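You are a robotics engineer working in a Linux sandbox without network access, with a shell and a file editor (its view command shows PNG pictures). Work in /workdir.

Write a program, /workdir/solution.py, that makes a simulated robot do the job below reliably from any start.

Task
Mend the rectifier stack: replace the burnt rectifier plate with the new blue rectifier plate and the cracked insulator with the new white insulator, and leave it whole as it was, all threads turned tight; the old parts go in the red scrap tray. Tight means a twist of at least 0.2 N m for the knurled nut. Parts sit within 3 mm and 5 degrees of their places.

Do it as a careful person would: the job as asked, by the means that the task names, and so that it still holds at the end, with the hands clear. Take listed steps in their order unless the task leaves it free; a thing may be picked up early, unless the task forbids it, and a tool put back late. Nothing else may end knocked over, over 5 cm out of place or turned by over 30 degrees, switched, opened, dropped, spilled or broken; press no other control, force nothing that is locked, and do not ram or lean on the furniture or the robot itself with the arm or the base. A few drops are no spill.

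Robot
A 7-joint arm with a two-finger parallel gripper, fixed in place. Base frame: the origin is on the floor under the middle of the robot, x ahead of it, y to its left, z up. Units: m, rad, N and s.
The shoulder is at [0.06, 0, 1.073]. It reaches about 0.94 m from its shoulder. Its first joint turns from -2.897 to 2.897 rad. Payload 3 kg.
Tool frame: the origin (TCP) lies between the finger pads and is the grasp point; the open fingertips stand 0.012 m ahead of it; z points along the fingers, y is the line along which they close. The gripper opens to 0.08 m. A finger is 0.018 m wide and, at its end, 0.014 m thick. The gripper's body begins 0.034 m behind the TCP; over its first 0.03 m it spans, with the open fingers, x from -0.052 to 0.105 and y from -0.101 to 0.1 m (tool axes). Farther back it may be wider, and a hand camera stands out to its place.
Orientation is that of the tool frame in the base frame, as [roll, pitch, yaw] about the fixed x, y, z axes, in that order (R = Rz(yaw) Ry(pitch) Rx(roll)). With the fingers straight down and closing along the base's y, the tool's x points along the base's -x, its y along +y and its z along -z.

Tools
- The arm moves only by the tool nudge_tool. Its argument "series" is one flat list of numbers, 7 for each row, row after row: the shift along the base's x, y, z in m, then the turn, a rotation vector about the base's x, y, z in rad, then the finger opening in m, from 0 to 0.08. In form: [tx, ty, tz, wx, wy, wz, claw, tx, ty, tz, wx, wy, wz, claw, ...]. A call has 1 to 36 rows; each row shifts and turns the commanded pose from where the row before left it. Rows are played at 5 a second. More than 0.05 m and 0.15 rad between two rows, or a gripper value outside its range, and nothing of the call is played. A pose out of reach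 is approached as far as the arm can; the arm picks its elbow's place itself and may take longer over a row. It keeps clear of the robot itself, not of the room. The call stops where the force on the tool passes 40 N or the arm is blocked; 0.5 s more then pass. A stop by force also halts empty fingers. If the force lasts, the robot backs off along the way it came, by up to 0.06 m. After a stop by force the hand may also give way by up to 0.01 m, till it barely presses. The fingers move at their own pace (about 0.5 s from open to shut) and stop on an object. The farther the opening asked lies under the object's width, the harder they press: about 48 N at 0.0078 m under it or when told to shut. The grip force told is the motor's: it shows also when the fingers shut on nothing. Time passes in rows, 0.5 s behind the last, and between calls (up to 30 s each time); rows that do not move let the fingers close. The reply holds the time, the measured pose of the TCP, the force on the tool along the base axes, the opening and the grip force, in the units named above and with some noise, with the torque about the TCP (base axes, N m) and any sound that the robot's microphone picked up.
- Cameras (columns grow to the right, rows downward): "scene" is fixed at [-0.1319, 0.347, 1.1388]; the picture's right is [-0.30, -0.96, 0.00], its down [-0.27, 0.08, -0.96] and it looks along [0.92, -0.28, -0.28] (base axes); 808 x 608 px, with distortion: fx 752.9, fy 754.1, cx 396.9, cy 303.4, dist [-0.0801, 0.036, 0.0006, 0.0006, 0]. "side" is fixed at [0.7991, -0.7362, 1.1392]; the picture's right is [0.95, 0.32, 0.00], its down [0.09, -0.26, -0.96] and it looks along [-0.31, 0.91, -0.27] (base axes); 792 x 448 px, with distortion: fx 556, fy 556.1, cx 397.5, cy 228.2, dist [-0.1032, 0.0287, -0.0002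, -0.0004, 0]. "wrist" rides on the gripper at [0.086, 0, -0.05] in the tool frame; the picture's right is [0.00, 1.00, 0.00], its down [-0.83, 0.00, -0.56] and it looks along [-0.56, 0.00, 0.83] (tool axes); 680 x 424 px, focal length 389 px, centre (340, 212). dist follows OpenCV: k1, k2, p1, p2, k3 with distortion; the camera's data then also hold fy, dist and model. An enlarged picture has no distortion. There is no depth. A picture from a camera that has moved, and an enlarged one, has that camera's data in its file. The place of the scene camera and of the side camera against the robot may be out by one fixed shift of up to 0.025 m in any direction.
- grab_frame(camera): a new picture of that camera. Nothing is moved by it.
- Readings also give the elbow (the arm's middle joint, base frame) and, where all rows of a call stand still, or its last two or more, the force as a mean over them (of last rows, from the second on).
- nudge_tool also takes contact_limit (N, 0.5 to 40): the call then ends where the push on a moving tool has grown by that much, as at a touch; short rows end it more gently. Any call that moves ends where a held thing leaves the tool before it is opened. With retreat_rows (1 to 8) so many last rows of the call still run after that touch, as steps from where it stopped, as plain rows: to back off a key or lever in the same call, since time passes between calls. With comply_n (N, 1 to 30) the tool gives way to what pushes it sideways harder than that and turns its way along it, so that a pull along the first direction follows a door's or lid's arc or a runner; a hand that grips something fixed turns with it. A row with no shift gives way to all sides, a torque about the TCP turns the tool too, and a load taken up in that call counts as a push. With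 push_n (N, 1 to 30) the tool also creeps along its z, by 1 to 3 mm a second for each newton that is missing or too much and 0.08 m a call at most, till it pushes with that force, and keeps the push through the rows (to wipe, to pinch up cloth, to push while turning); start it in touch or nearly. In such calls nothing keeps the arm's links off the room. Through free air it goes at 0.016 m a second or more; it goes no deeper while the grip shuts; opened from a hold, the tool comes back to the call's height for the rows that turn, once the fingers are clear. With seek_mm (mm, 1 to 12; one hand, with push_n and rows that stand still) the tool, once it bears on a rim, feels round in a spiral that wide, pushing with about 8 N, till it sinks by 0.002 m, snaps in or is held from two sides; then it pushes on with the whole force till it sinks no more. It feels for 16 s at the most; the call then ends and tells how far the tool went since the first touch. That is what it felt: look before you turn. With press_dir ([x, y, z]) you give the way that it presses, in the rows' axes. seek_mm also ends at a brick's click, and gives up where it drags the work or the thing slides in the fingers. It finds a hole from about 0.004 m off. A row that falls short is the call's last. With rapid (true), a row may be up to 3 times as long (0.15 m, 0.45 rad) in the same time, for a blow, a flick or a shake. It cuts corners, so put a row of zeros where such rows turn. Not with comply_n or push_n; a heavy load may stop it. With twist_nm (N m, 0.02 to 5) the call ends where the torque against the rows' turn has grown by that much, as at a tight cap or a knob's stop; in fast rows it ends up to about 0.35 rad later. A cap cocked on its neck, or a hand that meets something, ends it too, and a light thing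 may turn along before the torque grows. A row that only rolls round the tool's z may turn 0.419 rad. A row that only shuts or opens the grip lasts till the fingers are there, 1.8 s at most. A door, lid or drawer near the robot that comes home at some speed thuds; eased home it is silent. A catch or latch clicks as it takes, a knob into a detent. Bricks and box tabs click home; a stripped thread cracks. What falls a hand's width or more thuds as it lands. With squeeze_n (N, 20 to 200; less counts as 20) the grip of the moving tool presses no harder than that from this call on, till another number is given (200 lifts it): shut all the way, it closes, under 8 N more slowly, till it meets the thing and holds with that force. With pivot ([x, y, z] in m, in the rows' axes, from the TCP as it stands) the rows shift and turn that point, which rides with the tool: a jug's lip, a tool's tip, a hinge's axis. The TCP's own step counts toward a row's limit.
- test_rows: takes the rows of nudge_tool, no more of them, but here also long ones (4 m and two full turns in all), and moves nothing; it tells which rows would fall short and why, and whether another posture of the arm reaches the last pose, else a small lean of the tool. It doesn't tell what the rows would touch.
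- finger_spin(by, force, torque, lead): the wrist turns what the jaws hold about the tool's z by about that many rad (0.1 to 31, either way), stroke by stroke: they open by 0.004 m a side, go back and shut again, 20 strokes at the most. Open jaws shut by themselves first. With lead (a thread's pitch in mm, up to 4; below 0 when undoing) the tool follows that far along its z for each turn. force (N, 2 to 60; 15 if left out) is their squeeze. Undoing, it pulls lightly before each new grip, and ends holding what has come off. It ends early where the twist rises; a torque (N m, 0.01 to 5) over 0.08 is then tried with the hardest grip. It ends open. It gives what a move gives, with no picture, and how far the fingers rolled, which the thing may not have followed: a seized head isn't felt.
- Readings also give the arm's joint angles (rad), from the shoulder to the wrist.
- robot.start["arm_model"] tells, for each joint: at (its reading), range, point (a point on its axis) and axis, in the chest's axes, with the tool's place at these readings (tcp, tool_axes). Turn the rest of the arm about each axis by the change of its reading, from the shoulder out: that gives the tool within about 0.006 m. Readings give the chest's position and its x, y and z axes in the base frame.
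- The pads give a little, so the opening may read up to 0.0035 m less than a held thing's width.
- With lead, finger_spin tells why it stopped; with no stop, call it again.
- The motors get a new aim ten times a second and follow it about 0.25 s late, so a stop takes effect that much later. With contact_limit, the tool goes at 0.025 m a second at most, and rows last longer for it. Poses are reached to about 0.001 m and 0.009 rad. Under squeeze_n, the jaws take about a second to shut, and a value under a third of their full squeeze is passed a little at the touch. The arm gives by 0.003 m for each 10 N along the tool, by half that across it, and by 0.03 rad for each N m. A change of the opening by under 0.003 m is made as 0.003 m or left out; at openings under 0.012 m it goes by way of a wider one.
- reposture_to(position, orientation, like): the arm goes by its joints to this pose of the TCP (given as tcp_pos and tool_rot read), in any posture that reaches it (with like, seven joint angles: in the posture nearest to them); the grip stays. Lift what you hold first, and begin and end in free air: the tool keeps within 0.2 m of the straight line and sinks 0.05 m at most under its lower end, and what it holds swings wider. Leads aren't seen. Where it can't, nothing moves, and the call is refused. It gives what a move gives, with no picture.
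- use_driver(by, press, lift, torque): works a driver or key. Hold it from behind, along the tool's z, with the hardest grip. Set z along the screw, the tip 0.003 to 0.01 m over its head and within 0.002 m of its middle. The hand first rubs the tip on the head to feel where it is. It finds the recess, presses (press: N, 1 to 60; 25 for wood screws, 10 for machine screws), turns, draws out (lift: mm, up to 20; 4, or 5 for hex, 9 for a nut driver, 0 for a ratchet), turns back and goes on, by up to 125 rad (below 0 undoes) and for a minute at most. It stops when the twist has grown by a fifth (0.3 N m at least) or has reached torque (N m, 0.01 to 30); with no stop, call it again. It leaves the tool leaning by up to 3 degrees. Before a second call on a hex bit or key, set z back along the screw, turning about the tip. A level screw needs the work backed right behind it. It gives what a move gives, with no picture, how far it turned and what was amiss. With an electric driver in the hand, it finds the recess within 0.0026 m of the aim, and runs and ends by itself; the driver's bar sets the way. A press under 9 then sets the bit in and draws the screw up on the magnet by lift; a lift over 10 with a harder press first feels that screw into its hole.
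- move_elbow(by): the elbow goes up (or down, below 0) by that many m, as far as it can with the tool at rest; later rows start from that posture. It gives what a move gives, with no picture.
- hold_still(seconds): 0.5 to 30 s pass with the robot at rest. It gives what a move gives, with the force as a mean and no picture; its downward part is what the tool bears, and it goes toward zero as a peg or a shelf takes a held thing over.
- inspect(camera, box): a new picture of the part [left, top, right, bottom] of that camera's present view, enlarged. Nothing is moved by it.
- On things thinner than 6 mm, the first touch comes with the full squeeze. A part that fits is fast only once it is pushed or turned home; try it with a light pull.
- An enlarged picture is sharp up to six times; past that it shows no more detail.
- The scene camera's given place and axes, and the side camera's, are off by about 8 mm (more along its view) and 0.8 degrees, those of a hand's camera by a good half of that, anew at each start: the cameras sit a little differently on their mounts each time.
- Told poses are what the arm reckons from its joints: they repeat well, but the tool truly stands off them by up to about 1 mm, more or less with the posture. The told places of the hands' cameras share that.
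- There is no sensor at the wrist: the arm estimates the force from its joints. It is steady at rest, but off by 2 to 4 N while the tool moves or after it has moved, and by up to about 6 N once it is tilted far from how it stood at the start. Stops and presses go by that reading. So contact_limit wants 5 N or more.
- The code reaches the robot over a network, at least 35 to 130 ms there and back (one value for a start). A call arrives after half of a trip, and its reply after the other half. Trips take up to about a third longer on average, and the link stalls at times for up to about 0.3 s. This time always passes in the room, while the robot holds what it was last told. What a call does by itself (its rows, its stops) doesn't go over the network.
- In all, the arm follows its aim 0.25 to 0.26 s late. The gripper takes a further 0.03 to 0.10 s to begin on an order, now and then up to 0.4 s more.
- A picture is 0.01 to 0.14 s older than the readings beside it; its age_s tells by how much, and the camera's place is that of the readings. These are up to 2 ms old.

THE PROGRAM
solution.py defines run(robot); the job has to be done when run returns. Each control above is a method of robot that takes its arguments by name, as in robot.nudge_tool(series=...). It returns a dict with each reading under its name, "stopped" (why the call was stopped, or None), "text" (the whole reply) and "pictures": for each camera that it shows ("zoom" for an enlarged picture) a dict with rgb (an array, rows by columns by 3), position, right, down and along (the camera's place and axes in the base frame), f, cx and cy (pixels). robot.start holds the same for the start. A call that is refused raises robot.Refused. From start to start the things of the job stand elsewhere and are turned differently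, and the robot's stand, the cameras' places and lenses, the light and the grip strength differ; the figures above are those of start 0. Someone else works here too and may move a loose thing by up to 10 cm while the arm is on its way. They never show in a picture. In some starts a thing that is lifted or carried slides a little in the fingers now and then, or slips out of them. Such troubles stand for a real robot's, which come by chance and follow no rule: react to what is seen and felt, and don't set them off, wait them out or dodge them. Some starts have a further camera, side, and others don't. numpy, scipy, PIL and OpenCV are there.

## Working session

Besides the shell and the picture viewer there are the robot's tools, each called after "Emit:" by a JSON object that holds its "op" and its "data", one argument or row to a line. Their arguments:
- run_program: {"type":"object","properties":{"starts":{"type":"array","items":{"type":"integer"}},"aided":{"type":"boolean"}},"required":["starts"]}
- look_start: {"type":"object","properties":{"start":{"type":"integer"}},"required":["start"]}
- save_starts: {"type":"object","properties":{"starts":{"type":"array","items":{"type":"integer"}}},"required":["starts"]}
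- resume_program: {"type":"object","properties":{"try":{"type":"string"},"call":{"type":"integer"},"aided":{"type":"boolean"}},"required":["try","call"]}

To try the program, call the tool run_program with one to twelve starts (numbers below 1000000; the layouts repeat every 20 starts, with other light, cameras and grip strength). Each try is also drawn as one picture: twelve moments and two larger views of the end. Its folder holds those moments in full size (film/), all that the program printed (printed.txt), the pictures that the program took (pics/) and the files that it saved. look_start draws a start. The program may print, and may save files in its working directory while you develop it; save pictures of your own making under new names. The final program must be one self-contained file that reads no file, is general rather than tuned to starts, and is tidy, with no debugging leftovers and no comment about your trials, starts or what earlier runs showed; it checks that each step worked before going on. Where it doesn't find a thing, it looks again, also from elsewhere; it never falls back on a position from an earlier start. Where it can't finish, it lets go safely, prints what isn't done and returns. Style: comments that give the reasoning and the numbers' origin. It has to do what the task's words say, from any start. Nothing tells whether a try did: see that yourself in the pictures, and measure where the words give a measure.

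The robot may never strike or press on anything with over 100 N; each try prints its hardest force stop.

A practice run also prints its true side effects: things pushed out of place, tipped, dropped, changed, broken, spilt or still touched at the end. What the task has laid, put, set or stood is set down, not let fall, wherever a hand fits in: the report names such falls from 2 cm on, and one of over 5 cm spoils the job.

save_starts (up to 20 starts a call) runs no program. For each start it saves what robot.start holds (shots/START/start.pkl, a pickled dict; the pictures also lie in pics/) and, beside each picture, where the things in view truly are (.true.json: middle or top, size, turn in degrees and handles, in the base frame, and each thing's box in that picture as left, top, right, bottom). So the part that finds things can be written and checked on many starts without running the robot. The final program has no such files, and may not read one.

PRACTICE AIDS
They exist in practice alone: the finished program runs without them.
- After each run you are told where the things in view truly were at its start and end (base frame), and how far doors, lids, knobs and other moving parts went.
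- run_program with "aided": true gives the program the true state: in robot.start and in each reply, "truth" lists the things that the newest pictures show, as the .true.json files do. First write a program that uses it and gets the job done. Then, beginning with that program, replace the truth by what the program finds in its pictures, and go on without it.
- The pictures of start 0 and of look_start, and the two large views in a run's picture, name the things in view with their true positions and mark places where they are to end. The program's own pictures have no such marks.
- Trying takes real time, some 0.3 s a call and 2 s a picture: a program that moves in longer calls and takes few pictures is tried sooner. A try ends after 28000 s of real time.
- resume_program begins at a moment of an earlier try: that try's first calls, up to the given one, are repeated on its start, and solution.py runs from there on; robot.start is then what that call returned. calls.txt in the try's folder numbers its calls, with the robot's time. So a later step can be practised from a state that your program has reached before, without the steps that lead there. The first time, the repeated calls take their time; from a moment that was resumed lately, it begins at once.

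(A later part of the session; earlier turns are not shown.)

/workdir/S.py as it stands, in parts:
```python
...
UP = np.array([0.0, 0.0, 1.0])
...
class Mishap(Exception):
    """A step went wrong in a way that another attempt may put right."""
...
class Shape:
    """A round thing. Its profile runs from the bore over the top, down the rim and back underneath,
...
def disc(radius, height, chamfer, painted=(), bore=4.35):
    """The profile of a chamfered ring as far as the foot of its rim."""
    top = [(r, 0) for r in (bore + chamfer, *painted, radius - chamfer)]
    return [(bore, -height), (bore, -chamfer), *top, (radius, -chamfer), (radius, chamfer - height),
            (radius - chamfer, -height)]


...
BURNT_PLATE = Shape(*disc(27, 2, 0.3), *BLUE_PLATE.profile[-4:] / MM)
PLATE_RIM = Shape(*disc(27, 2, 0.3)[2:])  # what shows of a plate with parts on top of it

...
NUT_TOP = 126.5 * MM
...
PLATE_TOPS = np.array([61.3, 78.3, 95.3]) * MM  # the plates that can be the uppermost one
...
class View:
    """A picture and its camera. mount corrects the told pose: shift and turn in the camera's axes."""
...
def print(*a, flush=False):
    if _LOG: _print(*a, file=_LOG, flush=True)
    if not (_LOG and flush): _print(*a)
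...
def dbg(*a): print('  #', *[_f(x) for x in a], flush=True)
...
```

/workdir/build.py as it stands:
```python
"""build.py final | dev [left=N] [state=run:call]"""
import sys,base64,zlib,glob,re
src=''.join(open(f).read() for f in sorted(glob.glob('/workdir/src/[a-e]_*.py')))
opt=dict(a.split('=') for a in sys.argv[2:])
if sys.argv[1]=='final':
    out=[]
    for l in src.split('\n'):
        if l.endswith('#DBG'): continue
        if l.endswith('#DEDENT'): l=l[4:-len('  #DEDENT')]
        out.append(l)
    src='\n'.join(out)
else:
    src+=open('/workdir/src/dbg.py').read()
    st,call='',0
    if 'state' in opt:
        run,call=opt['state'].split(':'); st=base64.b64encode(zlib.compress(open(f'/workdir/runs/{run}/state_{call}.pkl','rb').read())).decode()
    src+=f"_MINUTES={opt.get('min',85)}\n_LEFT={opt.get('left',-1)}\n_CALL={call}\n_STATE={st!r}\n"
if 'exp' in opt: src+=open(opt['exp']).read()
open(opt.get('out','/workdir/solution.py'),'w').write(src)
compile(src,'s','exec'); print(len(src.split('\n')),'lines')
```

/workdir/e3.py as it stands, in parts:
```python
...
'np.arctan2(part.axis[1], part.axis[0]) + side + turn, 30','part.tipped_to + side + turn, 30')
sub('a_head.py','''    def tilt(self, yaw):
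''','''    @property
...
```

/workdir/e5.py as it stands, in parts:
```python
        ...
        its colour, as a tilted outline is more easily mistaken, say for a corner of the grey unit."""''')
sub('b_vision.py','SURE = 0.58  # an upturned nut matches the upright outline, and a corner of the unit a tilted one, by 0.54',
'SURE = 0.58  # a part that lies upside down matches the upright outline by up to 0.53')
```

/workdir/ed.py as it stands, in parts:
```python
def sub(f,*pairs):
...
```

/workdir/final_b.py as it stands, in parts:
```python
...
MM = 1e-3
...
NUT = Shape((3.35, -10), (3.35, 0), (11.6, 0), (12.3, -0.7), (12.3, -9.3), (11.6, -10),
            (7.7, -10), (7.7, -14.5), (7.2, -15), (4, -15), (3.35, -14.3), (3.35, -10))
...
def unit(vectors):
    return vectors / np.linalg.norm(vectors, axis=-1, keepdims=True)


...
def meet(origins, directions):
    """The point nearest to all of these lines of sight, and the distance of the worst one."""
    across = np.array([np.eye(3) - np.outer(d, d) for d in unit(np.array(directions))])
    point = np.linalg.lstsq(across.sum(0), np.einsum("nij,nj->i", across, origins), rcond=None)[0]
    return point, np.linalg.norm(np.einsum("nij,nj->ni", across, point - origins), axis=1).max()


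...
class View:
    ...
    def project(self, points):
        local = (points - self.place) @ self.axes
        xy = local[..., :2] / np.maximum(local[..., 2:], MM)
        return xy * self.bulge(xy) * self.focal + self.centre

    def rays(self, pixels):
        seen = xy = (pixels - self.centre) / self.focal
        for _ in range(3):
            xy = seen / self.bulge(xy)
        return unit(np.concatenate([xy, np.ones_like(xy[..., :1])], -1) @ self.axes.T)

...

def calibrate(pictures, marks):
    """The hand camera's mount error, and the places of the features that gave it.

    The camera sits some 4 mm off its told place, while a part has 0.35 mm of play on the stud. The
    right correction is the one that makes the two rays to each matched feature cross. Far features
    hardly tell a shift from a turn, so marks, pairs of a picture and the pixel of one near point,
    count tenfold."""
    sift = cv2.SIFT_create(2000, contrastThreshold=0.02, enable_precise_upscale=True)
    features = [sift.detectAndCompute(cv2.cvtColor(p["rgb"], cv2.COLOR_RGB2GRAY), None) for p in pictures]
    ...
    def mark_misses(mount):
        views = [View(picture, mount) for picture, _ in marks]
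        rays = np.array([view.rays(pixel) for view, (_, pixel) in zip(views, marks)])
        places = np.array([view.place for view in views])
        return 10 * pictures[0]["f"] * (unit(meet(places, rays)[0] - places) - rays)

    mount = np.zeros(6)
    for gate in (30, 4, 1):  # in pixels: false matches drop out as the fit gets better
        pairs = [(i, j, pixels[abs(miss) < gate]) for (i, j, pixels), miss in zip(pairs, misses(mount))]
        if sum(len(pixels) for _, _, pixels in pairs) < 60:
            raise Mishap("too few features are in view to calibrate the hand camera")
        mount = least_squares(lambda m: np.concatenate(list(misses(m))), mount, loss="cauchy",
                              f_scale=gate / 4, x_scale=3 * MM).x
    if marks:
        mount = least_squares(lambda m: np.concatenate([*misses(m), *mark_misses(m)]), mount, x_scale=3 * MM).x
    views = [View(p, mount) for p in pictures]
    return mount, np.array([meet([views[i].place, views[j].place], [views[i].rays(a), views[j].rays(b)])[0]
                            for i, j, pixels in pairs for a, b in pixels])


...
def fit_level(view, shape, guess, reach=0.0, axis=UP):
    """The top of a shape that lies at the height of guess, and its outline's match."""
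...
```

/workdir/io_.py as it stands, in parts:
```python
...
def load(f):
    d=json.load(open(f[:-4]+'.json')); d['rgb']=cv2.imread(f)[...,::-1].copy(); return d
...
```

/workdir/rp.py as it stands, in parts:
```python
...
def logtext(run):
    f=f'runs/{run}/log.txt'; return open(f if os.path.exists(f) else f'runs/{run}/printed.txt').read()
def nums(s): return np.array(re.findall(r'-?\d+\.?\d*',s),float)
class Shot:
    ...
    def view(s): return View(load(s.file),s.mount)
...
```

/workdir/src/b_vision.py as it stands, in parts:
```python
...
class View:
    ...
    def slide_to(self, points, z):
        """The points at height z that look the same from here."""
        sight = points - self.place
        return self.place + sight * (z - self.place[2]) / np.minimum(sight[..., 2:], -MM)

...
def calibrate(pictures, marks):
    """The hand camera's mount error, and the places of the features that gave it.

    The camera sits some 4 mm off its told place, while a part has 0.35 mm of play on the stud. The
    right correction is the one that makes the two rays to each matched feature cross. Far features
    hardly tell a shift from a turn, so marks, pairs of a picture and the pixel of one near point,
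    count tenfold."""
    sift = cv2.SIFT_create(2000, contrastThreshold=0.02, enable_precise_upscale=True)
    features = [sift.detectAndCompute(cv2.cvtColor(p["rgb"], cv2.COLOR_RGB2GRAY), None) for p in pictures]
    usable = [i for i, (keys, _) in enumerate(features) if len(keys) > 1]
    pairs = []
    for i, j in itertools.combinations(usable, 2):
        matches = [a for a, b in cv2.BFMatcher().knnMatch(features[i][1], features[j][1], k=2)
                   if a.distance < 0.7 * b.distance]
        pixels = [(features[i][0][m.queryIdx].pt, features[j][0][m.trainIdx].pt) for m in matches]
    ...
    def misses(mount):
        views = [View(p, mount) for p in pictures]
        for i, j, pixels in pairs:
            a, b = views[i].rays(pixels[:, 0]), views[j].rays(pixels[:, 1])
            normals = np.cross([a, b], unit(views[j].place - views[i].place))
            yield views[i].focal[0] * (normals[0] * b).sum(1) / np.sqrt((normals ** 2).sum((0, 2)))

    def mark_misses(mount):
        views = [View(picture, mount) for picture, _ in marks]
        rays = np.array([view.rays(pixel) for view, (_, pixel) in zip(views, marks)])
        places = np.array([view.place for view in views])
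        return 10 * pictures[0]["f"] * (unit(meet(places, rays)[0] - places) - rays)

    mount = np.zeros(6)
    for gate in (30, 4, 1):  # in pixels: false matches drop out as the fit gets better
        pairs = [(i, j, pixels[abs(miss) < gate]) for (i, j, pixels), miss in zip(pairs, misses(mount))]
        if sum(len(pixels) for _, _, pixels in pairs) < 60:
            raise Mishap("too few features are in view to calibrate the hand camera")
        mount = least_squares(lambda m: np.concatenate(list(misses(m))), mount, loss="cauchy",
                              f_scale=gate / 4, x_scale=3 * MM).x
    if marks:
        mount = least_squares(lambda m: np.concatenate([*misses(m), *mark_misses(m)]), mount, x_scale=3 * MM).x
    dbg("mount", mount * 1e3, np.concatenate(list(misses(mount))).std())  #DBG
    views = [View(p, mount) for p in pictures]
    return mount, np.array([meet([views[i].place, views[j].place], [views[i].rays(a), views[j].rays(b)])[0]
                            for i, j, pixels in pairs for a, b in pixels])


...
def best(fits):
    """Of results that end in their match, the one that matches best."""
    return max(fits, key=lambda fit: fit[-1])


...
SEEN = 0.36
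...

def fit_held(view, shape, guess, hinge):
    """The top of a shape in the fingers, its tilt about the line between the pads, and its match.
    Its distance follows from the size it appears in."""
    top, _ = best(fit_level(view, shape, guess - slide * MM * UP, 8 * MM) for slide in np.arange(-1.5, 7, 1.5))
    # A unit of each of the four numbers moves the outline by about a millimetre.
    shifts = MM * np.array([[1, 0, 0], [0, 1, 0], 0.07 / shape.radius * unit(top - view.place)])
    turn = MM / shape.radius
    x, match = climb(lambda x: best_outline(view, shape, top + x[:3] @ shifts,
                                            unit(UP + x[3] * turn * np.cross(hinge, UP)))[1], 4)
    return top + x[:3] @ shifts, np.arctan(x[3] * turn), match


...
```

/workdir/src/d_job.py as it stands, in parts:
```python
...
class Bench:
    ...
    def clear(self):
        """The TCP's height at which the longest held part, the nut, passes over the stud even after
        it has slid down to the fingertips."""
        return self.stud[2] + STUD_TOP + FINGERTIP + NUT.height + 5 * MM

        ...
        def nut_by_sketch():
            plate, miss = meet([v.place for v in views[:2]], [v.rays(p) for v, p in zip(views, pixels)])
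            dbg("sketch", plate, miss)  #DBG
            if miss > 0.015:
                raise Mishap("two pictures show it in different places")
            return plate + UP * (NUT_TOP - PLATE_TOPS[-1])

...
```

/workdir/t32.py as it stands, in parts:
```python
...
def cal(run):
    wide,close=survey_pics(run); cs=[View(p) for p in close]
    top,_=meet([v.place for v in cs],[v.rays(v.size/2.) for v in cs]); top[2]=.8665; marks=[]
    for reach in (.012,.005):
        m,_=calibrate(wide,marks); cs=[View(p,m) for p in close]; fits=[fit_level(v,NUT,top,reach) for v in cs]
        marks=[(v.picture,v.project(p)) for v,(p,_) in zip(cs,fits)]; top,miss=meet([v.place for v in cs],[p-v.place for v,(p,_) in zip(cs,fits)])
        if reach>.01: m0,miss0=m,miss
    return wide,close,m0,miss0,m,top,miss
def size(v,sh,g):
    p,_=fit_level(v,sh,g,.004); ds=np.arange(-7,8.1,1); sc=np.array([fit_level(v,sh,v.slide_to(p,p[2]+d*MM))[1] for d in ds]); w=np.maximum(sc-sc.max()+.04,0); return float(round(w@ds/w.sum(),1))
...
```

```bash
cd /workdir && cat src/dbg.py; ls runs/023_* -d | head -3; ls runs/$(ls runs | grep ^023_ | head -1)
```

```text
# ---- development only
import time as _time, pickle as _pickle, base64 as _b64, zlib as _zlib, io as _io
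_T0 = _time.time()
_LOG = None
_print = print
def print(*a, flush=False):
    if _LOG: _print(*a, file=_LOG, flush=True)
    if not (_LOG and flush): _print(*a)
cv2.setNumThreads(1)
def _f(x):
    if isinstance(x, (float, np.floating)): return ('%.4f' if abs(x) < 1.2 else '%.2f') % x
    if isinstance(x, np.ndarray) and x.ndim == 1: return '[' + ' '.join(('%.4f' if abs(x).max() < 1.2 else '%.2f') % v for v in x) + ']'
    if isinstance(x, (list, tuple, np.ndarray)): return '[' + ' '.join(_f(v) for v in x) + ']'
    return str(x)
def dbg(*a): print('  #', *[_f(x) for x in a], flush=True)
class _Log:
    def __init__(s, robot): s.r = robot; s.n = 0; s.start = robot.start; s.Refused = robot.Refused; s.aided = 'truth' in robot.start
    def __getattr__(s, name):
        def call(**k):
            if _time.time() - _T0 > 60 * _MINUTES: raise _Stop
            r = getattr(s.r, name)(**k); s.n += 1
            if name in ('inspect', 'grab_frame') and 'truth' in r:
                import json; open('truth.jsonl', 'a').write(json.dumps([s.n, r['truth']], default=lambda o: np.asarray(o).tolist()) + '\n')
            if name == 'finger_spin':
                k = {'by': round(k['by'], 1)}
                if 'fingers rolled' not in r: print('KEYS', list(r)); r['fingers rolled'] = float(r['text'].split('fingers rolled:')[1].split()[0])
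            if 'tcp_pos' in r:
                rows = np.reshape(k.pop('series', np.zeros(7)), (-1, 7)); d = rows.sum(0)
                extra = [l[:150] for l in r['text'].split('\n') if l.split(':')[0] not in ('t', 'tcp_pos', 'tool_rot', 'force', 'torque', 'grip_width', 'finger_force', 'joint angles', 'elbow', 'chest position', 'chest axes', "joints allow a turn about the tool's z of", 'mean force')]
                extra = ' | '.join(extra).replace('the force on the tool changed by as much as was asked', 'TOUCH').split('; the commanded')[0]
                print('>%d t%.0f/%.0f %dr d(%.1f %.1f %.1f) w%.2f %s-> (%.1f %.1f %.1f) r(%.3f %.3f %.3f) F(%.0f %.0f %.1f) T%.2f g%.1f/%.0f %s' % (
                    s.n, r['t'], _time.time() - _T0, len(rows), *(d[:3] * 1e3), d[5], ''.join('%s=%s ' % (a[:5], b) for a, b in k.items()), *(np.array(r['tcp_pos']) * 1e3),
                    wrap(r['tool_rot'][0] - np.pi), *r['tool_rot'][1:], *r['force'], r['torque'][2], r['grip_width'] * 1e3, r['finger_force'], extra), flush=True)
            else: print('>%d %s' % (s.n, name), flush=True)
            return r
        return call
def truth(job, *names):
    if job.arm.robot.aided:
        T = job.arm.robot.grab_frame(camera='scene')['truth']; T = T['things'] if isinstance(T, dict) else T
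        dbg('TRUE', [(t['name'], t.get('centre'), t.get('yaw'), t.get('tilt')) for t in T if any(n in t['name'] for n in names)])
class _P(_pickle.Pickler):
    def persistent_id(s, o):
        if isinstance(o, _Log): return 'robot'
        for k, v in globals().items():
            if v is o and (isinstance(o, Shape) or (isinstance(o, type) and o.__module__ == __name__)): return k
class _U(_pickle.Unpickler):
    def persistent_load(s, k): return s.robot if k == 'robot' else globals()[k]
class _Stop(Exception): pass
def checkpoint(job):
    n = job.arm.robot.n
    for k in ('tints', 'edges'): job.bench.overview.__dict__.pop(k, None)
    b = _io.BytesIO(); _P(b).dump((job.arm, job.camera, job.bench, [(p, m.__name__) for p, m in job.moves]))
    open('state_%d.pkl' % n, 'wb').write(b.getvalue())
    print('=== call', n, [(p.name, m.__name__) for p, m in job.moves[:1]], flush=True)
    if len(job.moves) <= _LEFT: raise _Stop
_run = run
def run(robot):
    global _LOG
    _LOG = open('log.txt', 'w')
    robot = _Log(robot)
    if _STATE:
        u = _U(_io.BytesIO(_zlib.decompress(_b64.b64decode(_STATE)))); u.robot = robot; st = u.load(); robot.n = _CALL
        robot.start = dict(robot.start)
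        def init(job, robot):
            job.arm, job.camera, job.bench, moves = st; job.lean = 0.0; job.failed_grips = []
            job.moves = [(p, getattr(job, m)) for p, m in moves]
        Job.__init__ = init
    try: _run(robot)
    except _Stop: print('STOP')
runs/023_start301
runs/023_start303
runs/023_start304
calls.txt
film
film.png
log.txt
pics
printed.txt
solution.py
state_107.pkl
state_127.pkl
state_150.pkl
state_179.pkl
state_205.pkl
state_235.pkl
state_262.pkl
state_29.pkl
state_290.pkl
state_51.pkl
state_69.pkl
state_88.pkl
```

```bash
cd /workdir && python build.py dev out=S.py && cat > t33.py <<'E'
from t32 import *
for run in sys.argv[1:]:
  try:
    t=logtext(run); h=[nums(x)[1] for x in re.findall(r'in hand (?:upper blue plate|new blue plate|white insulator|copper spacer) \[(.*?)\]',t)]
    wide,close,m0,miss0,m,top,miss=cal(run); cs=[View(p,m) for p in close]
    s=[size(v,PLATE_RIM,top+(PLATE_TOPS[2]-NUT_TOP)*UP) for v in cs]
    print('%5.2f'%np.mean(s),run,'in hand %.2f'%(np.median(h) if h else np.nan),'top %.1f'%(top[2]*1e3),'mz %.1f'%(m[2]*1e3),'seeks',t.count('seek_'),flush=True)
  except Exception as e: print(run,'ERR',e)
E
export OMP_NUM_THREADS=1; (timeout 560 python t33.py $(ls runs | grep ^023_) > o1.txt 2>&1 &) ; timeout 560 python t33.py $(ls runs | grep -E '^(017|022)_') > o2.txt 2>&1; sleep 3; cat o1.txt o2.txt | sort -n
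```

```text
1651 lines
-1.97 022_start215 in hand nan top 866.0 mz 6.9 seeks 0
-1.38 017_start142 in hand -1.50 top 865.3 mz 4.1 seeks 3
-0.80 022_start200 in hand nan top 867.5 mz 7.7 seeks 0
-0.45 017_start149 in hand nan top 866.0 mz 4.7 seeks 0
-0.35 022_start207 in hand nan top 866.0 mz -4.4 seeks 0
-0.25 017_start131 in hand -0.76 top 865.8 mz 7.8 seeks 0
-0.25 023_start303 in hand 0.06 top 865.7 mz -12.5 seeks 0
 0.00 023_start309 in hand -0.46 top 867.4 mz -1.5 seeks 1
 0.02 017_start148 in hand -0.91 top 866.4 mz 6.6 seeks 0
 0.10 017_start158 in hand -0.85 top 866.0 mz -1.3 seeks 0
 0.22 022_start201 in hand nan top 866.1 mz -2.0 seeks 0
 0.33 017_start157 in hand -0.35 top 866.6 mz 9.0 seeks 1
 0.40 017_start145 in hand -0.37 top 867.0 mz -9.9 seeks 0
 0.40 022_start217 in hand nan top 866.6 mz 7.1 seeks 0
 0.42 022_start205 in hand nan top 867.0 mz 11.5 seeks 0
 0.47 023_start310 in hand -0.23 top 867.2 mz 0.7 seeks 0
 0.60 017_start150 in hand -0.08 top 867.5 mz -9.4 seeks 0
 0.62 022_start210 in hand nan top 866.3 mz 5.4 seeks 0
 0.68 023_start314 in hand -0.20 top 865.8 mz 8.7 seeks 0
 0.73 023_start306 in hand -0.41 top 866.7 mz 1.9 seeks 1
 0.75 017_start156 in hand 0.07 top 866.1 mz -2.3 seeks 0
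 0.75 023_start313 in hand -0.19 top 866.2 mz 4.8 seeks 0
 0.80 023_start315 in hand 0.09 top 866.7 mz 2.5 seeks 1
 0.83 022_start202 in hand nan top 866.0 mz -2.3 seeks 0
 0.85 023_start318 in hand 0.03 top 866.6 mz 9.5 seeks 2
 0.88 017_start153 in hand -0.09 top 867.0 mz -2.3 seeks 0
 0.95 022_start212 in hand nan top 867.6 mz 10.0 seeks 0
 0.98 023_start319 in hand 0.95 top 866.6 mz 14.2 seeks 0
 1.08 022_start208 in hand nan top 867.2 mz -1.9 seeks 0
 1.12 023_start307 in hand 0.62 top 866.1 mz -8.0 seeks 0
 1.42 017_start152 in hand -0.30 top 866.1 mz -1.5 seeks 1
 1.52 023_start304 in hand 0.10 top 867.1 mz 5.4 seeks 2
 1.55 017_start140 in hand 0.50 top 866.7 mz 0.7 seeks 0
 2.58 023_start301 in hand 1.78 top 868.0 mz -13.9 seeks 0
```

```bash
cd /workdir && cat > t34.py <<'E'
from t32 import *
import inspect
src=inspect.getsource(M.calibrate).replace('def calibrate(pictures, marks):','def cal2(pictures, marks, mz):').replace("*mark_misses(m)])","*mark_misses(m), [1e5*(m[2]-mz)]])")
exec(src,M.__dict__)
for run in sys.argv[1:]:
    wide,close,m0,miss0,m,top,miss=cal(run); cs=[View(p,m) for p in close]
    s=[size(v,PLATE_RIM,top+(PLATE_TOPS[2]-NUT_TOP)*UP) for v in cs]
    fits=[fit_level(v,NUT,top,.002) for v in cs]; marks=[(v.picture,v.project(p)) for v,(p,_) in zip(cs,fits)]
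    mz=m[2]+1.2*(np.mean(s)-.5)*MM
    m2,_=M.cal2(wide,marks,mz); m1=m.copy(); m1[2]=mz
    print(run,s)
    for mm in (m0,m,m1,m2):
        vs=[View(p,mm) for p,_ in marks]; t,ms=meet([v.place for v in vs],[v.rays(px) for v,(_,px) in zip(vs,marks)])
        print('  ',mm*1e3,t*1e3,'miss %.2f'%(ms*1e3),flush=True)
E
export OMP_NUM_THREADS=1; (timeout 560 python t34.py 025_start4729 023_start301 > o1.txt 2>&1 &) ; timeout 560 python t34.py 022_start215 017_start142 > o2.txt 2>&1; sleep 5; cat o1.txt o2.txt
```

```text
025_start4729 [4.7, 4.6, 1.6, 4.6]
   [-3.87 -1.24 -8.01 -0.99  6.93 -2.75] [746.4  158.16 866.09] miss 1.29
   [-2.08 -1.15 -7.7  -1.32  2.94 -6.16] [745.64 158.48 866.62] miss 0.25
   [-2.08 -1.15 -3.65 -1.32  2.94 -6.16] [745.63 158.6  866.68] miss 0.34
   [-1.96 -1.67 -3.65 -0.88  2.67 -5.82] [745.64 158.52 865.76] miss 0.24
023_start301 [2.7, 3.5, 1.6, 2.5]
   [  0.07  -2.58 -11.08   3.34   0.53  12.41] [464.83 640.57 863.55] miss 1.65
   [  0.24   0.91 -13.9    6.6    0.79  14.7 ] [464.21 640.56 868.2 ] miss 0.78
   [  0.24   0.91 -11.41   6.6    0.79  14.7 ] [464.15 640.62 868.29] miss 0.79
   [  0.22   0.59 -11.41   6.78   0.84  14.71] [464.22 640.61 867.72] miss 0.78
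022_start215 [-2.4, -1.4, -2.8, -1.3]
   [ 5.98 -0.59  7.43  0.14  1.09 -3.07] [709.73 123.81 865.6 ] miss 0.52
   [ 5.42 -0.1   6.95  1.08  3.26 -4.56] [709.84 123.78 866.1 ] miss 0.39
   [ 5.42 -0.1   3.98  1.08  3.26 -4.56] [709.91 123.8  865.95] miss 0.37
   [ 5.44  0.1   3.98  0.49  3.45 -4.85] [709.83 123.85 866.46] miss 0.39
017_start142 [-1.4, -0.8, -2.1, -1.2]
   [-0.29 -3.18  4.8  -5.78  0.75  0.91] [675.08 158.31 866.2 ] miss 0.50
   [-0.22 -3.92  4.08 -6.52  1.03 -2.57] [675.11 158.28 865.18] miss 0.18
   [-0.22 -3.92  1.83 -6.52  1.03 -2.57] [675.16 158.26 865.1 ] miss 0.24
   [-0.23 -3.62  1.84 -6.82  1.02 -2.45] [675.13 158.3  865.68] miss 0.20
```

```bash
cd /workdir && cp -r src src_025 && cat ed.py && cat > e7.py <<'E'
from ed import sub
sub('b_vision.py',
'def calibrate(pictures, marks):','def calibrate(pictures, marks=(), distance=None):',
'''    hardly tell a shift from a turn, so marks, pairs of a picture and the pixel of one near point,
    count tenfold."""''',
'''    hardly tell a shift from a turn, so marks, pairs of a picture and the pixel of one near point,
    count tenfold. So does that point's mean distance, as no ray tells much of a shift along itself."""''',
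'''        return 10 * pictures[0]["f"] * (unit(meet(places, rays)[0] - places) - rays)
''','''        sights = meet(places, rays)[0] - places
        too_far = np.linalg.norm(sights, axis=1).mean() / distance - 1
        return 10 * pictures[0]["f"] * np.append(unit(sights) - rays, too_far)
''',
'[*misses(m), *mark_misses(m)]','[*misses(m), mark_misses(m)]',
'''def fit_held(view, shape, guess, hinge):''',
'''def height_by_size(view, shape, guess):
    """The height of a level shape's top, within 12 mm of the guess's, from the size it appears in.
    The match changes slowly with height, so the middle of its peak is taken."""
    top, _ = best(fit_level(view, shape, view.slide_to(guess, guess[2] + z * MM), 4 * MM) for z in range(-9, 10, 3))
    heights = top[2] + np.arange(-5, 6) * MM
    match = np.array([fit_level(view, shape, view.slide_to(top, z))[1] for z in heights])
    return np.average(heights, weights=np.maximum(match - match.max() + 0.04, 0))


def fit_held(view, shape, guess, hinge):''')
E
python e7.py; grep -n "marks = \[\]" src/*.py
```

```text
def sub(f,*pairs):
    p='/workdir/src/'+f; s=open(p).read()
    for a,b in zip(pairs[::2],pairs[1::2]):
        if '…' in a:
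            a0,a1=a.split('…'); assert s.count(a0)==1,(s.count(a0),a0); i=s.index(a0); j=s.index(a1,i+len(a0)); s=s[:i]+b+s[j:]
        else:
            assert s.count(a)==1,(s.count(a),a); s=s.replace(a,b)
    open(p,'w').write(s)
src/d_job.py:114:        marks = []
```

```bash
cd /workdir && diff -r src src_025; sed -n 96,140p src/d_job.py
```

```text
diff -r src/b_vision.py src_025/b_vision.py
140c140
< def calibrate(pictures, marks=(), distance=None):
---
> def calibrate(pictures, marks):
146c146
<     count tenfold. So does that point's mean distance, as no ray tells much of a shift along itself."""
---
>     count tenfold."""
168,170c168
<         sights = meet(places, rays)[0] - places
<         too_far = np.linalg.norm(sights, axis=1).mean() / distance - 1
<         return 10 * pictures[0]["f"] * np.append(unit(sights) - rays, too_far)
---
>         return 10 * pictures[0]["f"] * (unit(meet(places, rays)[0] - places) - rays)
180c178
<         mount = least_squares(lambda m: np.concatenate([*misses(m), mark_misses(m)]), mount, x_scale=3 * MM).x
---
>         mount = least_squares(lambda m: np.concatenate([*misses(m), *mark_misses(m)]), mount, x_scale=3 * MM).x
293,301d290
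< 
< 
< def height_by_size(view, shape, guess):
<     """The height of a level shape's top, within 12 mm of the guess's, from the size it appears in.
<     The match changes slowly with height, so the middle of its peak is taken."""
<     top, _ = best(fit_level(view, shape, view.slide_to(guess, guess[2] + z * MM), 4 * MM) for z in range(-9, 10, 3))
<     heights = top[2] + np.arange(-5, 6) * MM
<     match = np.array([fit_level(view, shape, view.slide_to(top, z))[1] for z in heights])
<     return np.average(heights, weights=np.maximum(match - match.max() + 0.04, 0))
            views.append(view)
            pixels.append(view.project(guess))

        def nut_by_sketch():
            plate, miss = meet([v.place for v in views[:2]], [v.rays(p) for v, p in zip(views, pixels)])
            dbg("sketch", plate, miss)  #DBG
            if miss > 0.015:
                raise Mishap("two pictures show it in different places")
            return plate + UP * (NUT_TOP - PLATE_TOPS[-1])

        # Turning the hand shows the mount's sideways error, leaning it the error along the fingers.
        top, close_ups = nut_by_sketch(), []
        for turn, lean in ((2.0, 0.3), (1.2, 0.0), (0.4, -0.35), (-0.5, 0.0)):
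            yaw = self.arm.bearing(top) + turn
            pos = top + 0.085 * UP + 0.13 * lean * heading(yaw)
            self.arm.go(self.arm.within_reach(pos, yaw, lean), yaw, lean)
            views.append(self.camera.look())
            close_ups.append(self.camera.zoom(top - 0.015 * UP, 0.05))
        marks = []
        for reach in (0.012, 0.005):
            self.camera.mount, features = calibrate([view.picture for view in views], marks)
            views, close_ups = ([View(v.picture, self.camera.mount) for v in some] for some in (views, close_ups))
            fits = [fit_level(view, NUT, top if marks else nut_by_sketch(), reach) for view in close_ups]
            marks = [(view.picture, view.project(point)) for view, (point, _) in zip(close_ups, fits)]
            top, miss = meet([v.place for v in close_ups], [p - v.place for v, (p, _) in zip(close_ups, fits)])
            dbg("nut", top, miss * 1e3, [f[1] for f in fits])  #DBG
            if miss > 3 * MM or np.median([match for _, match in fits]) < SEEN:
                raise Mishap("the nut does not show clearly")
        self.stud = top - NUT_TOP * UP
        self.yaw, unit_match = fit_yaw(views, UNIT, self.stud)
        dbg("unit yaw", np.degrees(self.yaw), unit_match)  #DBG
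        self.lug.yaw, tab_match = fit_yaw(close_ups, LUG_TAB, self.stud + self.lug.seat * UP)
        dbg("lug yaw", np.degrees(self.lug.yaw), tab_match)  #DBG
        if min(unit_match, tab_match) < SEEN / 2:  # about half of their edges are hidden in each view
            raise Mishap("it does not show how the unit is turned")
        self.lug_turn = wrap(self.lug.yaw - self.yaw)
        # The leaflet's drawings give most of the features that lie above the bench.
        self.leaflet = find_slope(features[(features[:, 2] > self.stud[2] + 0.01) & (apart(features, top) < 0.35)])
        dbg("leaflet", self.leaflet and (facing(self.yaw) @ self.leaflet[1], (self.stud - self.leaflet[0]) @ self.leaflet[1]))  #DBG
        return views

    # ---- Finding things again

    def vantages(self):
        """Pictures of the place round the unit: from its front, then from further and further aside."""
```

```bash
cd /workdir && cat > e8.py <<'E'
from ed import sub
sub('d_job.py',
'        marks = []\n…        self.stud = top - NUT_TOP * UP',
'''        marks, distance = [], None
        for reach in (0.012, 0.005):
            self.camera.mount, features = calibrate([view.picture for view in views], marks, distance)
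            views, close_ups = ([View(v.picture, self.camera.mount) for v in some] for some in (views, close_ups))
            top, marks, distance = sight_nut(close_ups, top if marks else nut_by_sketch(), reach)
''')
sub('b_vision.py',
'def calibrate(pictures, marks=(), distance=None):','def calibrate(pictures, marks, distance):',
'''def fit_held(view, shape, guess, hinge):''',
'''def sight_nut(views, guess, reach):
    """The top of the nut on the whole stack, and for the calibration its marks and mean distance.
    That distance is told best by the size of the widest thing, the top plate."""
    places = np.array([view.place for view in views])
    tops, matches = zip(*(fit_level(view, NUT, guess, reach) for view in views))
    top, miss = meet(places, tops - places)
    dbg("nut", top, miss * 1e3, matches)  #DBG
    if miss > 3 * MM or np.median(matches) < SEEN:
        raise Mishap("the nut does not show clearly")
    over_plate = NUT_TOP - PLATE_TOPS[-1]
    z = over_plate + np.median([height_by_size(view, PLATE_RIM, top - over_plate * UP) for view in views])
    dbg("by size", (z - top[2]) * 1e3)  #DBG
    distance = np.mean([np.linalg.norm(view.slide_to(top, z) - view.place) for view in views])
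    return top, [(view.picture, view.project(point)) for view, point in zip(views, tops)], distance


def fit_held(view, shape, guess, hinge):''')
E
python e8.py && python build.py dev out=S.py && cat > t35.py <<'E'
from rp import *
import glob,sys,time,S as M
L=[]
M.dbg=lambda *a:L.append(a)
def survey_pics(run):
    F=sorted(glob.glob(f'runs/{run}/pics/*.png')); F=[f for f in F if '/000_' not in f and ('wrist' in f or 'zoom' in f)]
    z=[i for i,f in enumerate(F) if 'zoom' in f][:4]
    return [load(F[i]) for i in [z[0]-3,z[0]-2]+[i-1 for i in z]],[load(F[i]) for i in z]
for run in sys.argv[1:]:
  try:
    t0=time.time(); L.clear()
    wide,close=survey_pics(run); cs=[View(p) for p in close]
    top,_=meet([v.place for v in cs],[v.rays(v.size/2.) for v in cs]); top[2]=.8665; marks=[]; d=None; o=[]
    for reach in (.012,.005):
        m,_=calibrate(wide,marks,d); cs=[View(p,m) for p in close]; top,marks,d=sight_nut(cs,top,reach); o.append(d*1e3)
    hs=[(height_by_size(v,PLATE_RIM,top-(NUT_TOP-PLATE_TOPS[-1])*UP)+NUT_TOP-PLATE_TOPS[-1]-top[2])*1e3 for v in cs]
    print(run,m*1e3,'top %.1f'%(top[2]*1e3),'by size',np.array([a[1] for a in L if a[0]=='by size']),'d',np.array(o),'miss',np.array([a[2] for a in L if a[0]=='nut']),np.array(hs),'%.0fs'%(time.time()-t0),flush=True)
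    np.save(f'v/m_{run}.npy',np.append(m,top))
  except Exception as e: print(run,'ERR',e,flush=True)
E
export OMP_NUM_THREADS=1; (timeout 560 python t35.py 025_start4729 $(ls runs | grep ^023_) > o1.txt 2>&1 &) ; timeout 560 python t35.py 022_start215 $(ls runs | grep -E '^(017)_') > o2.txt 2>&1; sleep 20; cat o1.txt o2.txt
```

```text
1673 lines
025_start4729 [-1.85 -1.77 -0.82 -0.35  2.51 -5.62] top 865.9 by size [ 5.41 -1.08] d [164.91 166.06] miss [1.28 0.17] [-1.36 -0.81 -2.39 -0.72] 8s
023_start301 [  0.28   0.58 -10.43   6.93   0.76  14.61] top 867.6 by size [ 3.1  -0.33] d [172.12 172.86] miss [1.62 0.78] [-0.39  0.67 -0.37 -0.29] 7s
023_start303 [  3.89  -0.75 -12.8   -1.25  -1.81   0.33] top 865.7 by size [-0.1   0.07] d [174.5  174.44] miss [0.27 0.12] [-0.2   0.86 -0.99  0.35] 7s
023_start304 [-0.86  0.54  8.11  2.53  7.58 -1.32] top 866.8 by size [ 2.13 -0.52] d [157.38 157.81] miss [0.42 0.13] [-0.68 -0.05 -1.36 -0.36] 7s
023_start306 [ -1.42  -1.21   3.07  12.64 -11.11  -8.73] top 866.7 by size [ 1.14 -0.2 ] d [167.33 167.56] miss [0.29 0.2 ] [-0.16  0.42 -0.92 -0.24] 8s
023_start307 [-3.66  1.76 -6.23  8.38 -1.03 -1.55] top 866.0 by size [ 0.59 -0.08] d [169.39 169.48] miss [0.31 0.24] [-0.22  0.06 -1.35  0.48] 8s
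023_start309 [-1.43  1.9  -1.26  3.74  0.9   5.64] top 867.3 by size [-0.51 -0.24] d [165.96 166.03] miss [0.69 0.13] [-0.5   0.25 -0.54  0.02] 7s
023_start310 [2.25 0.91 1.5  4.   3.09 1.58] top 867.1 by size [ 0.71 -0.23] d [163.59 163.71] miss [0.69 0.17] [-0.35  0.59 -1.04 -0.12] 8s
023_start313 [-0.61 -0.15  5.85  3.32 -5.59 -9.23] top 866.2 by size [ 0.18 -0.21] d [159.99 160.09] miss [0.3 0.2] [-0.25  0.6  -0.88 -0.17] 7s
023_start314 [-2.08 -0.36  9.81 -8.77 -3.56 -4.03] top 865.7 by size [ 0.99 -0.07] d [149.94 150.11] miss [0.31 0.14] [-0.09 -0.05 -1.03  0.43] 8s
023_start315 [ 4.   -5.06  3.88  6.79  3.11  2.64] top 866.7 by size [ 0.73 -0.21] d [169.98 170.13] miss [0.27 0.2 ] [-0.67  0.26 -1.06  0.25] 7s
023_start318 [-0.    1.49 10.52  2.57 -6.24 11.44] top 866.5 by size [ 1.   -0.15] d [156.56 156.7 ] miss [0.41 0.12] [-0.06  0.77 -0.47 -0.25] 8s
023_start319 [ -6.74  -0.91  15.99  -8.65  -1.46 -12.63] top 866.4 by size [ 0.82 -0.38] d [139.42 139.73] miss [0.26 0.08] [-0.46 -0.31 -0.78  0.16] 7s
022_start215 [ 5.46  0.19  4.21  0.67  3.37 -4.7 ] top 866.3 by size [-1.97  0.44] d [162.22 161.79] miss [0.52 0.43] [ 0.03  0.84 -1.08  0.91] 7s
017_start131 [ 0.18  1.93  7.68  3.16  4.57 -0.69] top 865.9 by size [-0.18  0.12] d [159.08 158.96] miss [0.34 0.2 ] [-0.02  0.43 -1.07  0.26] 8s
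017_start140 [-2.22  4.22  3.51  7.49 -0.02 -5.57] top 866.3 by size [ 2.51 -0.2 ] d [158.09 158.36] miss [0.58 0.3 ] [-0.14 -0.18 -1.69 -0.22] 7s
017_start142 [-0.25 -3.78  2.04 -6.87  1.08 -2.67] top 865.4 by size [-2.65  0.51] d [168.5  167.95] miss [0.54 0.2 ] [ 0.58  0.94 -0.89  0.44] 8s
017_start145 [ 4.19 -0.65 -9.23 -4.66 -3.16 -4.86] top 867.0 by size [ 0.58 -0.11] d [168.65 168.66] miss [0.6  0.09] [-0.17  0.26 -0.05 -0.41] 8s
017_start148 [ 1.56  2.33  6.86 -1.63  3.2   0.06] top 866.4 by size [ 0.09 -0.05] d [155.68 155.72] miss [0.21 0.2 ] [-0.38  0.29 -1.05  0.58] 9s
017_start149 [-0.66 -4.11  4.05 -0.07  9.   -6.93] top 866.0 by size [-0.69  0.22] d [167.46 167.26] miss [0.38 0.21] [ 0.07  0.41 -0.48  0.37] 9s
017_start150 [ 3.95 -1.99 -8.17  4.15 -0.79 -2.91] top 867.5 by size [ 1.07 -0.29] d [175.78 176.  ] miss [0.13 0.12] [-0.78  0.37 -1.21  0.21] 7s
017_start152 [-7.27 -0.64  0.54  7.29 -4.37 -5.21] top 866.0 by size [ 1.22 -0.28] d [170.43 170.63] miss [0.33 0.25] [-0.82  0.27 -0.89  0.6 ] 7s
017_start153 [ 1.37  0.71 -0.57 -3.25 -3.   -2.13] top 866.7 by size [ 0.94 -0.34] d [162.1  162.44] miss [0.41 0.14] [-0.38  0.35 -1.13 -0.3 ] 8s
017_start156 [ 1.75 -1.78 -0.93  0.01  2.36  5.58] top 866.0 by size [ 1.2  -0.16] d [167.47 167.71] miss [0.5  0.29] [-0.59  0.27 -1.02  0.35] 8s
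017_start157 [-5.16  0.53  9.8  -1.58  1.81  0.07] top 866.6 by size [ 0.83 -0.27] d [155.13 155.35] miss [0.33 0.21] [-0.3   0.11 -1.11 -0.24] 8s
017_start158 [ 4.39  1.67 -1.03  1.39 -0.93  0.99] top 866.0 by size [ 0.63 -0.03] d [165.   165.04] miss [0.65 0.28] [-0.49  1.04 -1.28  0.44] 8s
```

```bash
cd /workdir && cat > e9.py <<'E'
from ed import sub
sub('d_job.py',
'marks, distance = [], None','marks = []',
'], marks, distance)','], marks)',
'top, marks, distance = sight_nut','top, marks = sight_nut')
sub('b_vision.py',
'def calibrate(pictures, marks, distance):','def calibrate(pictures, marks):',
'''    hardly tell a shift from a turn, so marks, pairs of a picture and the pixel of one near point,
    count tenfold. So does that point's mean distance, as no ray tells much of a shift along itself."""''',
'''    hardly tell a shift from a turn, so the marks count tenfold: pictures of one near point, each with
    that point's place in the camera's axes."""''',
'''        rays = np.array([view.rays(pixel) for view, (_, pixel) in zip(views, marks)])
…
    mount = np.zeros(6)''',
'''        seen = np.array([view.axes @ local for view, (_, local) in zip(views, marks)])
        places = np.array([view.place for view in views])
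        sights = meet(places, seen)[0] - places
        too_far = np.median(np.linalg.norm(sights, axis=1) / np.linalg.norm(seen, axis=1)) - 1
        return 10 * pictures[0]["f"] * np.append(unit(sights) - unit(seen), too_far)
''',
'def sight_nut(…def fit_held(',
'''def sight_nut(views, guess, reach):
    """The top of the nut on the whole stack, and its marks for the calibration. Their distance is
    told best by the size of the widest thing in view, the top plate."""
    tops, matches = zip(*(fit_level(view, NUT, guess, reach) for view in views))
    places = np.array([view.place for view in views])
    top, miss = meet(places, tops - places)
    dbg("nut", top, miss * 1e3, matches)  #DBG
    if miss > 3 * MM or np.median(matches) < SEEN:
        raise Mishap("the nut does not show clearly")
    marks, over_plate = [], NUT_TOP - PLATE_TOPS[-1]
    for view, seen in zip(views, tops):
        z = height_by_size(view, PLATE_RIM, seen - over_plate * UP) + over_plate
        dbg("by size", (z - top[2]) * 1e3)  #DBG
        marks.append((view.picture, (view.slide_to(seen, z) - view.place) @ view.axes))
    return top, marks


''')
sub('a_head.py','PLATE_RIM = Shape(*disc(27, 2, 0.3)[2:])','PLATE_RIM = Shape(*disc(27.1, 2, 0.3)[2:])')
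E
python e9.py && python build.py dev out=S.py && sed -i 's/calibrate(wide,marks,d)/calibrate(wide,marks)/; s/top,marks,d=sight_nut(cs,top,reach); o.append(d\*1e3)/top,marks=sight_nut(cs,top,reach)/; /hs=\[/d; s/,np.array(hs)//; s/,.d.,np.array(o)//' t35.py
export OMP_NUM_THREADS=1; (timeout 560 python t35.py $(ls runs | grep -E '^(023|025)_') > o1.txt 2>&1 &) ; timeout 560 python t35.py $(ls runs | grep -E '^(017|022)_') > o2.txt 2>&1; sleep 25; cat o1.txt o2.txt
```

```text
1674 lines
023_start301 [  0.27   0.73 -11.91   6.79   0.77  14.63] top 867.8 by size [2.55 3.09 1.36 2.19 0.21 1.27 0.14 0.33] miss [1.62 0.74] 5s
023_start303 [  3.89  -0.67 -13.71  -1.4   -1.76   0.41] top 865.7 by size [-1.09  0.1  -1.68 -0.58 -0.1   0.98 -0.95  0.46] miss [0.27 0.11] 5s
023_start304 [-0.89  0.67  6.93  2.27  7.68 -1.36] top 866.9 by size [ 1.53  1.94  0.04  1.54 -0.23  0.24 -1.09  0.09] miss [0.42 0.14] 6s
023_start306 [ -1.44  -1.13   2.1   12.47 -11.08  -8.68] top 866.7 by size [ 0.5   0.96 -0.45  0.47  0.03  0.67 -0.89 -0.04] miss [0.29 0.2 ] 6s
023_start307 [-3.7   1.85 -7.07  8.29 -0.95 -1.63] top 866.1 by size [-0.19  0.11 -1.4   0.53 -0.19  0.02 -1.37  0.51] miss [0.31 0.19] 5s
023_start309 [-1.45  1.99 -2.12  3.55  0.91  5.68] top 867.4 by size [-1.66 -0.6  -1.26 -0.85 -0.43  0.37 -0.49  0.09] miss [0.69 0.11] 5s
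023_start310 [2.24 1.   0.65 3.86 3.15 1.57] top 867.2 by size [-0.05  0.99 -0.75  0.22 -0.26  0.7  -0.97 -0.03] miss [0.69 0.15] 6s
023_start313 [-0.63 -0.08  5.08  3.08 -5.6  -9.07] top 866.2 by size [-0.54  0.27 -1.04 -0.3  -0.23  0.54 -0.88  0.01] miss [0.3  0.14] 5s
023_start314 [-2.12 -0.26  8.85 -8.94 -3.44 -4.13] top 865.8 by size [ 0.3   0.53 -0.85  0.82  0.02  0.2  -0.89  0.53] miss [0.31 0.15] 6s
023_start315 [ 4.   -4.98  2.98  6.7   3.12  2.65] top 866.7 by size [-0.44  0.51 -0.95  0.55 -0.54  0.4  -1.12  0.32] miss [0.27 0.19] 5s
023_start318 [-0.02  1.6   9.59  2.42 -6.18 11.4 ] top 866.6 by size [ 0.55  1.39 -0.05  0.33  0.    1.01 -0.34 -0.02] miss [0.41 0.13] 6s
023_start319 [ -6.79  -0.85  15.02  -9.19  -1.41 -12.37] top 866.5 by size [ 0.17  0.32 -0.27  0.85 -0.16 -0.06 -0.54  0.34] miss [0.26 0.09] 5s
025_start4020 [-1.38  1.86  2.93  0.82 -2.14 -1.78] top 865.7 by size [-1.36 -1.26 -1.81 -0.85  0.2  -0.1  -0.85  0.45] miss [0.21 0.17] 5s
025_start4122 [ 3.25 -1.93  3.53  3.79 -6.71 -3.83] top 865.7 by size [ 0.56  0.55 -0.61  0.94 -0.12 -0.07 -1.02  0.36] miss [0.28 0.29] 6s
025_start4224 [ 1.25 -1.14  1.2  -0.78 -3.48 -3.4 ] top 866.4 by size [ 0.05  0.66 -0.58  0.64 -0.26  0.42 -0.83  0.42] miss [0.26 0.11] 5s
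025_start4325 [-0.95  1.22  0.79 -4.66  1.45 -8.35] top 866.4 by size [ 0.54  1.13 -0.16 -0.17  0.37  0.76 -0.34 -0.57] miss [0.49 0.27] 5s
025_start4426 [ 3.45  0.62 -3.77  1.37  1.86 -0.49] top 865.6 by size [ 0.59  1.53  0.04  1.6  -0.7   0.41 -0.73  0.62] miss [0.75 0.26] 5s
025_start4527 [ 4.7   1.24  2.03  8.98 -3.86 -3.39] top 866.0 by size [ 0.78  1.21 -0.04  0.75 -0.15  0.56 -0.65 -0.14] miss [0.2  0.21] 6s
025_start4628 [ 3.65  0.28  2.89 -0.01 -0.97 -3.33] top 866.3 by size [-0.32 -0.02 -1.54 -0.18 -0.05  0.2  -1.35  0.04] miss [0.37 0.26] 5s
025_start4729 [-1.91 -1.61 -2.54 -0.61  2.62 -5.72] top 866.1 by size [ 4.9   4.78  1.76  4.82 -0.49 -0.03 -1.82 -0.01] miss [1.28 0.17] 6s
025_start4831 [-3.55 -0.   -0.63  0.24  3.07 -6.44] top 866.8 by size [-0.92 -0.14 -1.51  0.34 -0.38  0.18 -1.29  0.65] miss [0.21 0.09] 6s
025_start4932 [-1.83 -1.08 -5.84  0.02 -2.23  9.53] top 867.7 by size [ 0.22  1.4   0.16  1.24 -0.84  0.38 -0.65  0.25] miss [0.36 0.25] 5s
025_start5036 [ 1.55  1.96  4.   -7.22  0.5  -3.88] top 866.5 by size [ 0.05  0.8  -0.49  0.71 -0.28  0.42 -0.83  0.36] miss [0.39 0.21] 5s
025_start5137 [ 0.14  1.66  0.11 -0.42  1.04 -0.92] top 865.9 by size [-1.09 -0.93 -2.2  -0.93  0.19  0.3  -1.1   0.34] miss [0.58 0.48] 5s
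017_start131 [ 0.16  2.01  6.85  3.09  4.64 -0.78] top 865.9 by size [-0.97 -0.39 -1.82 -0.77  0.07  0.52 -1.02  0.37] miss [0.34 0.2 ] 6s
017_start140 [-2.28  4.36  2.4   7.29  0.2  -5.72] top 866.5 by size [ 2.24  1.85 -0.27  1.87  0.09  0.25 -1.57  0.07] miss [0.58 0.27] 6s
017_start142 [-0.26 -3.77  1.72 -6.93  1.09 -2.67] top 865.4 by size [-3.51 -2.73 -3.6  -3.1   0.26  0.62 -1.12  0.08] miss [0.54 0.2 ] 6s
017_start145 [  4.19  -0.58 -10.05  -4.76  -3.11  -4.85] top 867.1 by size [-0.08  0.42  0.04 -0.25 -0.17  0.28 -0.08 -0.37] miss [0.6  0.08] 5s
017_start148 [ 1.54  2.43  5.97 -1.78  3.31  0.01] top 866.5 by size [-1.01 -0.3  -1.6   0.04 -0.27  0.43 -1.01  0.68] miss [0.21 0.19] 6s
017_start149 [-0.68 -4.08  3.38 -0.37  9.09 -6.82] top 866.0 by size [-1.59 -1.06 -1.56 -1.06  0.03  0.38 -0.45  0.46] miss [0.38 0.21] 6s
017_start150 [ 3.97 -1.87 -9.21  4.17 -0.84 -2.93] top 867.5 by size [-0.12  0.97 -0.73  0.81 -0.59  0.49 -1.1   0.38] miss [0.13 0.1 ] 5s
017_start152 [-7.3  -0.57 -0.31  7.1  -4.39 -5.12] top 866.0 by size [ 0.05  1.14 -0.37  1.5  -0.79  0.28 -0.92  0.69] miss [0.33 0.24] 5s
017_start153 [ 1.35  0.81 -1.58 -3.44 -2.89 -2.14] top 866.9 by size [ 0.17  0.82 -0.87  0.4  -0.25  0.35 -1.21 -0.03] miss [0.41 0.08] 6s
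017_start156 [ 1.75 -1.69 -1.96 -0.15  2.4   5.52] top 866.1 by size [ 0.13  0.91 -0.58  0.99 -0.34  0.33 -1.08  0.48] miss [0.5  0.28] 5s
017_start157 [-5.22  0.6   8.87 -1.82  1.95  0.01] top 866.6 by size [ 0.02  0.5  -0.88  0.34 -0.06  0.34 -1.07  0.08] miss [0.33 0.2 ] 5s
017_start158 [ 4.43  1.78 -1.99  1.28 -1.08  1.17] top 866.1 by size [-0.56  1.15 -1.24  0.48 -0.34  1.15 -1.21  0.58] miss [0.65 0.28] 5s
022_start200 [ 0.43  1.05  6.13  0.53  6.19 -2.17] top 867.6 by size [-0.33  0.38 -1.25  0.07 -0.09  0.61 -1.08  0.3 ] miss [0.68 0.27] 5s
022_start201 [-1.01  4.51 -2.29 -6.84  2.52  0.33] top 866.1 by size [-1.11 -0.68 -1.12 -0.47 -0.31  0.03 -0.5   0.23] miss [0.27 0.23] 5s
022_start202 [-4.58  0.57 -1.99 -0.07 -0.36  1.19] top 865.9 by size [ 0.54  1.28 -0.71  0.77 -0.08  0.77 -1.02  0.24] miss [0.23 0.15] 5s
022_start205 [-3.2  -8.9  11.28  4.27 -1.59  4.52] top 867.0 by size [-0.52  0.23 -0.36  0.59 -0.41  0.24 -0.31  0.58] miss [0.41 0.18] 5s
022_start207 [ 0.98  1.57 -5.5   1.79  3.32 -0.22] top 866.1 by size [-0.99 -0.61 -1.55 -0.52 -0.06  0.29 -0.86  0.36] miss [0.17 0.1 ] 6s
022_start208 [ 1.85  2.46 -1.16 -1.51  6.81  5.93] top 867.2 by size [ 0.31  0.53 -0.66  1.57 -0.38 -0.01 -1.12  0.95] miss [0.39 0.26] 6s
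022_start210 [-1.81  1.5   5.38 -0.34 -4.57 -8.92] top 866.3 by size [-1.57 -0.93 -1.9  -0.89 -0.04  0.34 -0.86  0.52] miss [0.45 0.23] 5s
022_start212 [ 2.72 -1.3  10.94 -4.11 -3.77 -7.92] top 867.5 by size [ 0.76  1.12 -0.2   1.02 -0.31  0.18 -0.91  0.02] miss [0.24 0.08] 5s
022_start215 [ 5.47  0.23  3.82  0.61  3.38 -4.75] top 866.3 by size [-3.11 -2.02 -3.2  -2.   -0.29  0.64 -1.32  0.55] miss [0.52 0.42] 5s
022_start217 [-0.19  0.85  7.28  5.34  8.62 -8.66] top 866.6 by size [-0.33  0.18 -1.58  0.33 -0.31  0.18 -1.52  0.35] miss [0.21 0.18] 6s
```

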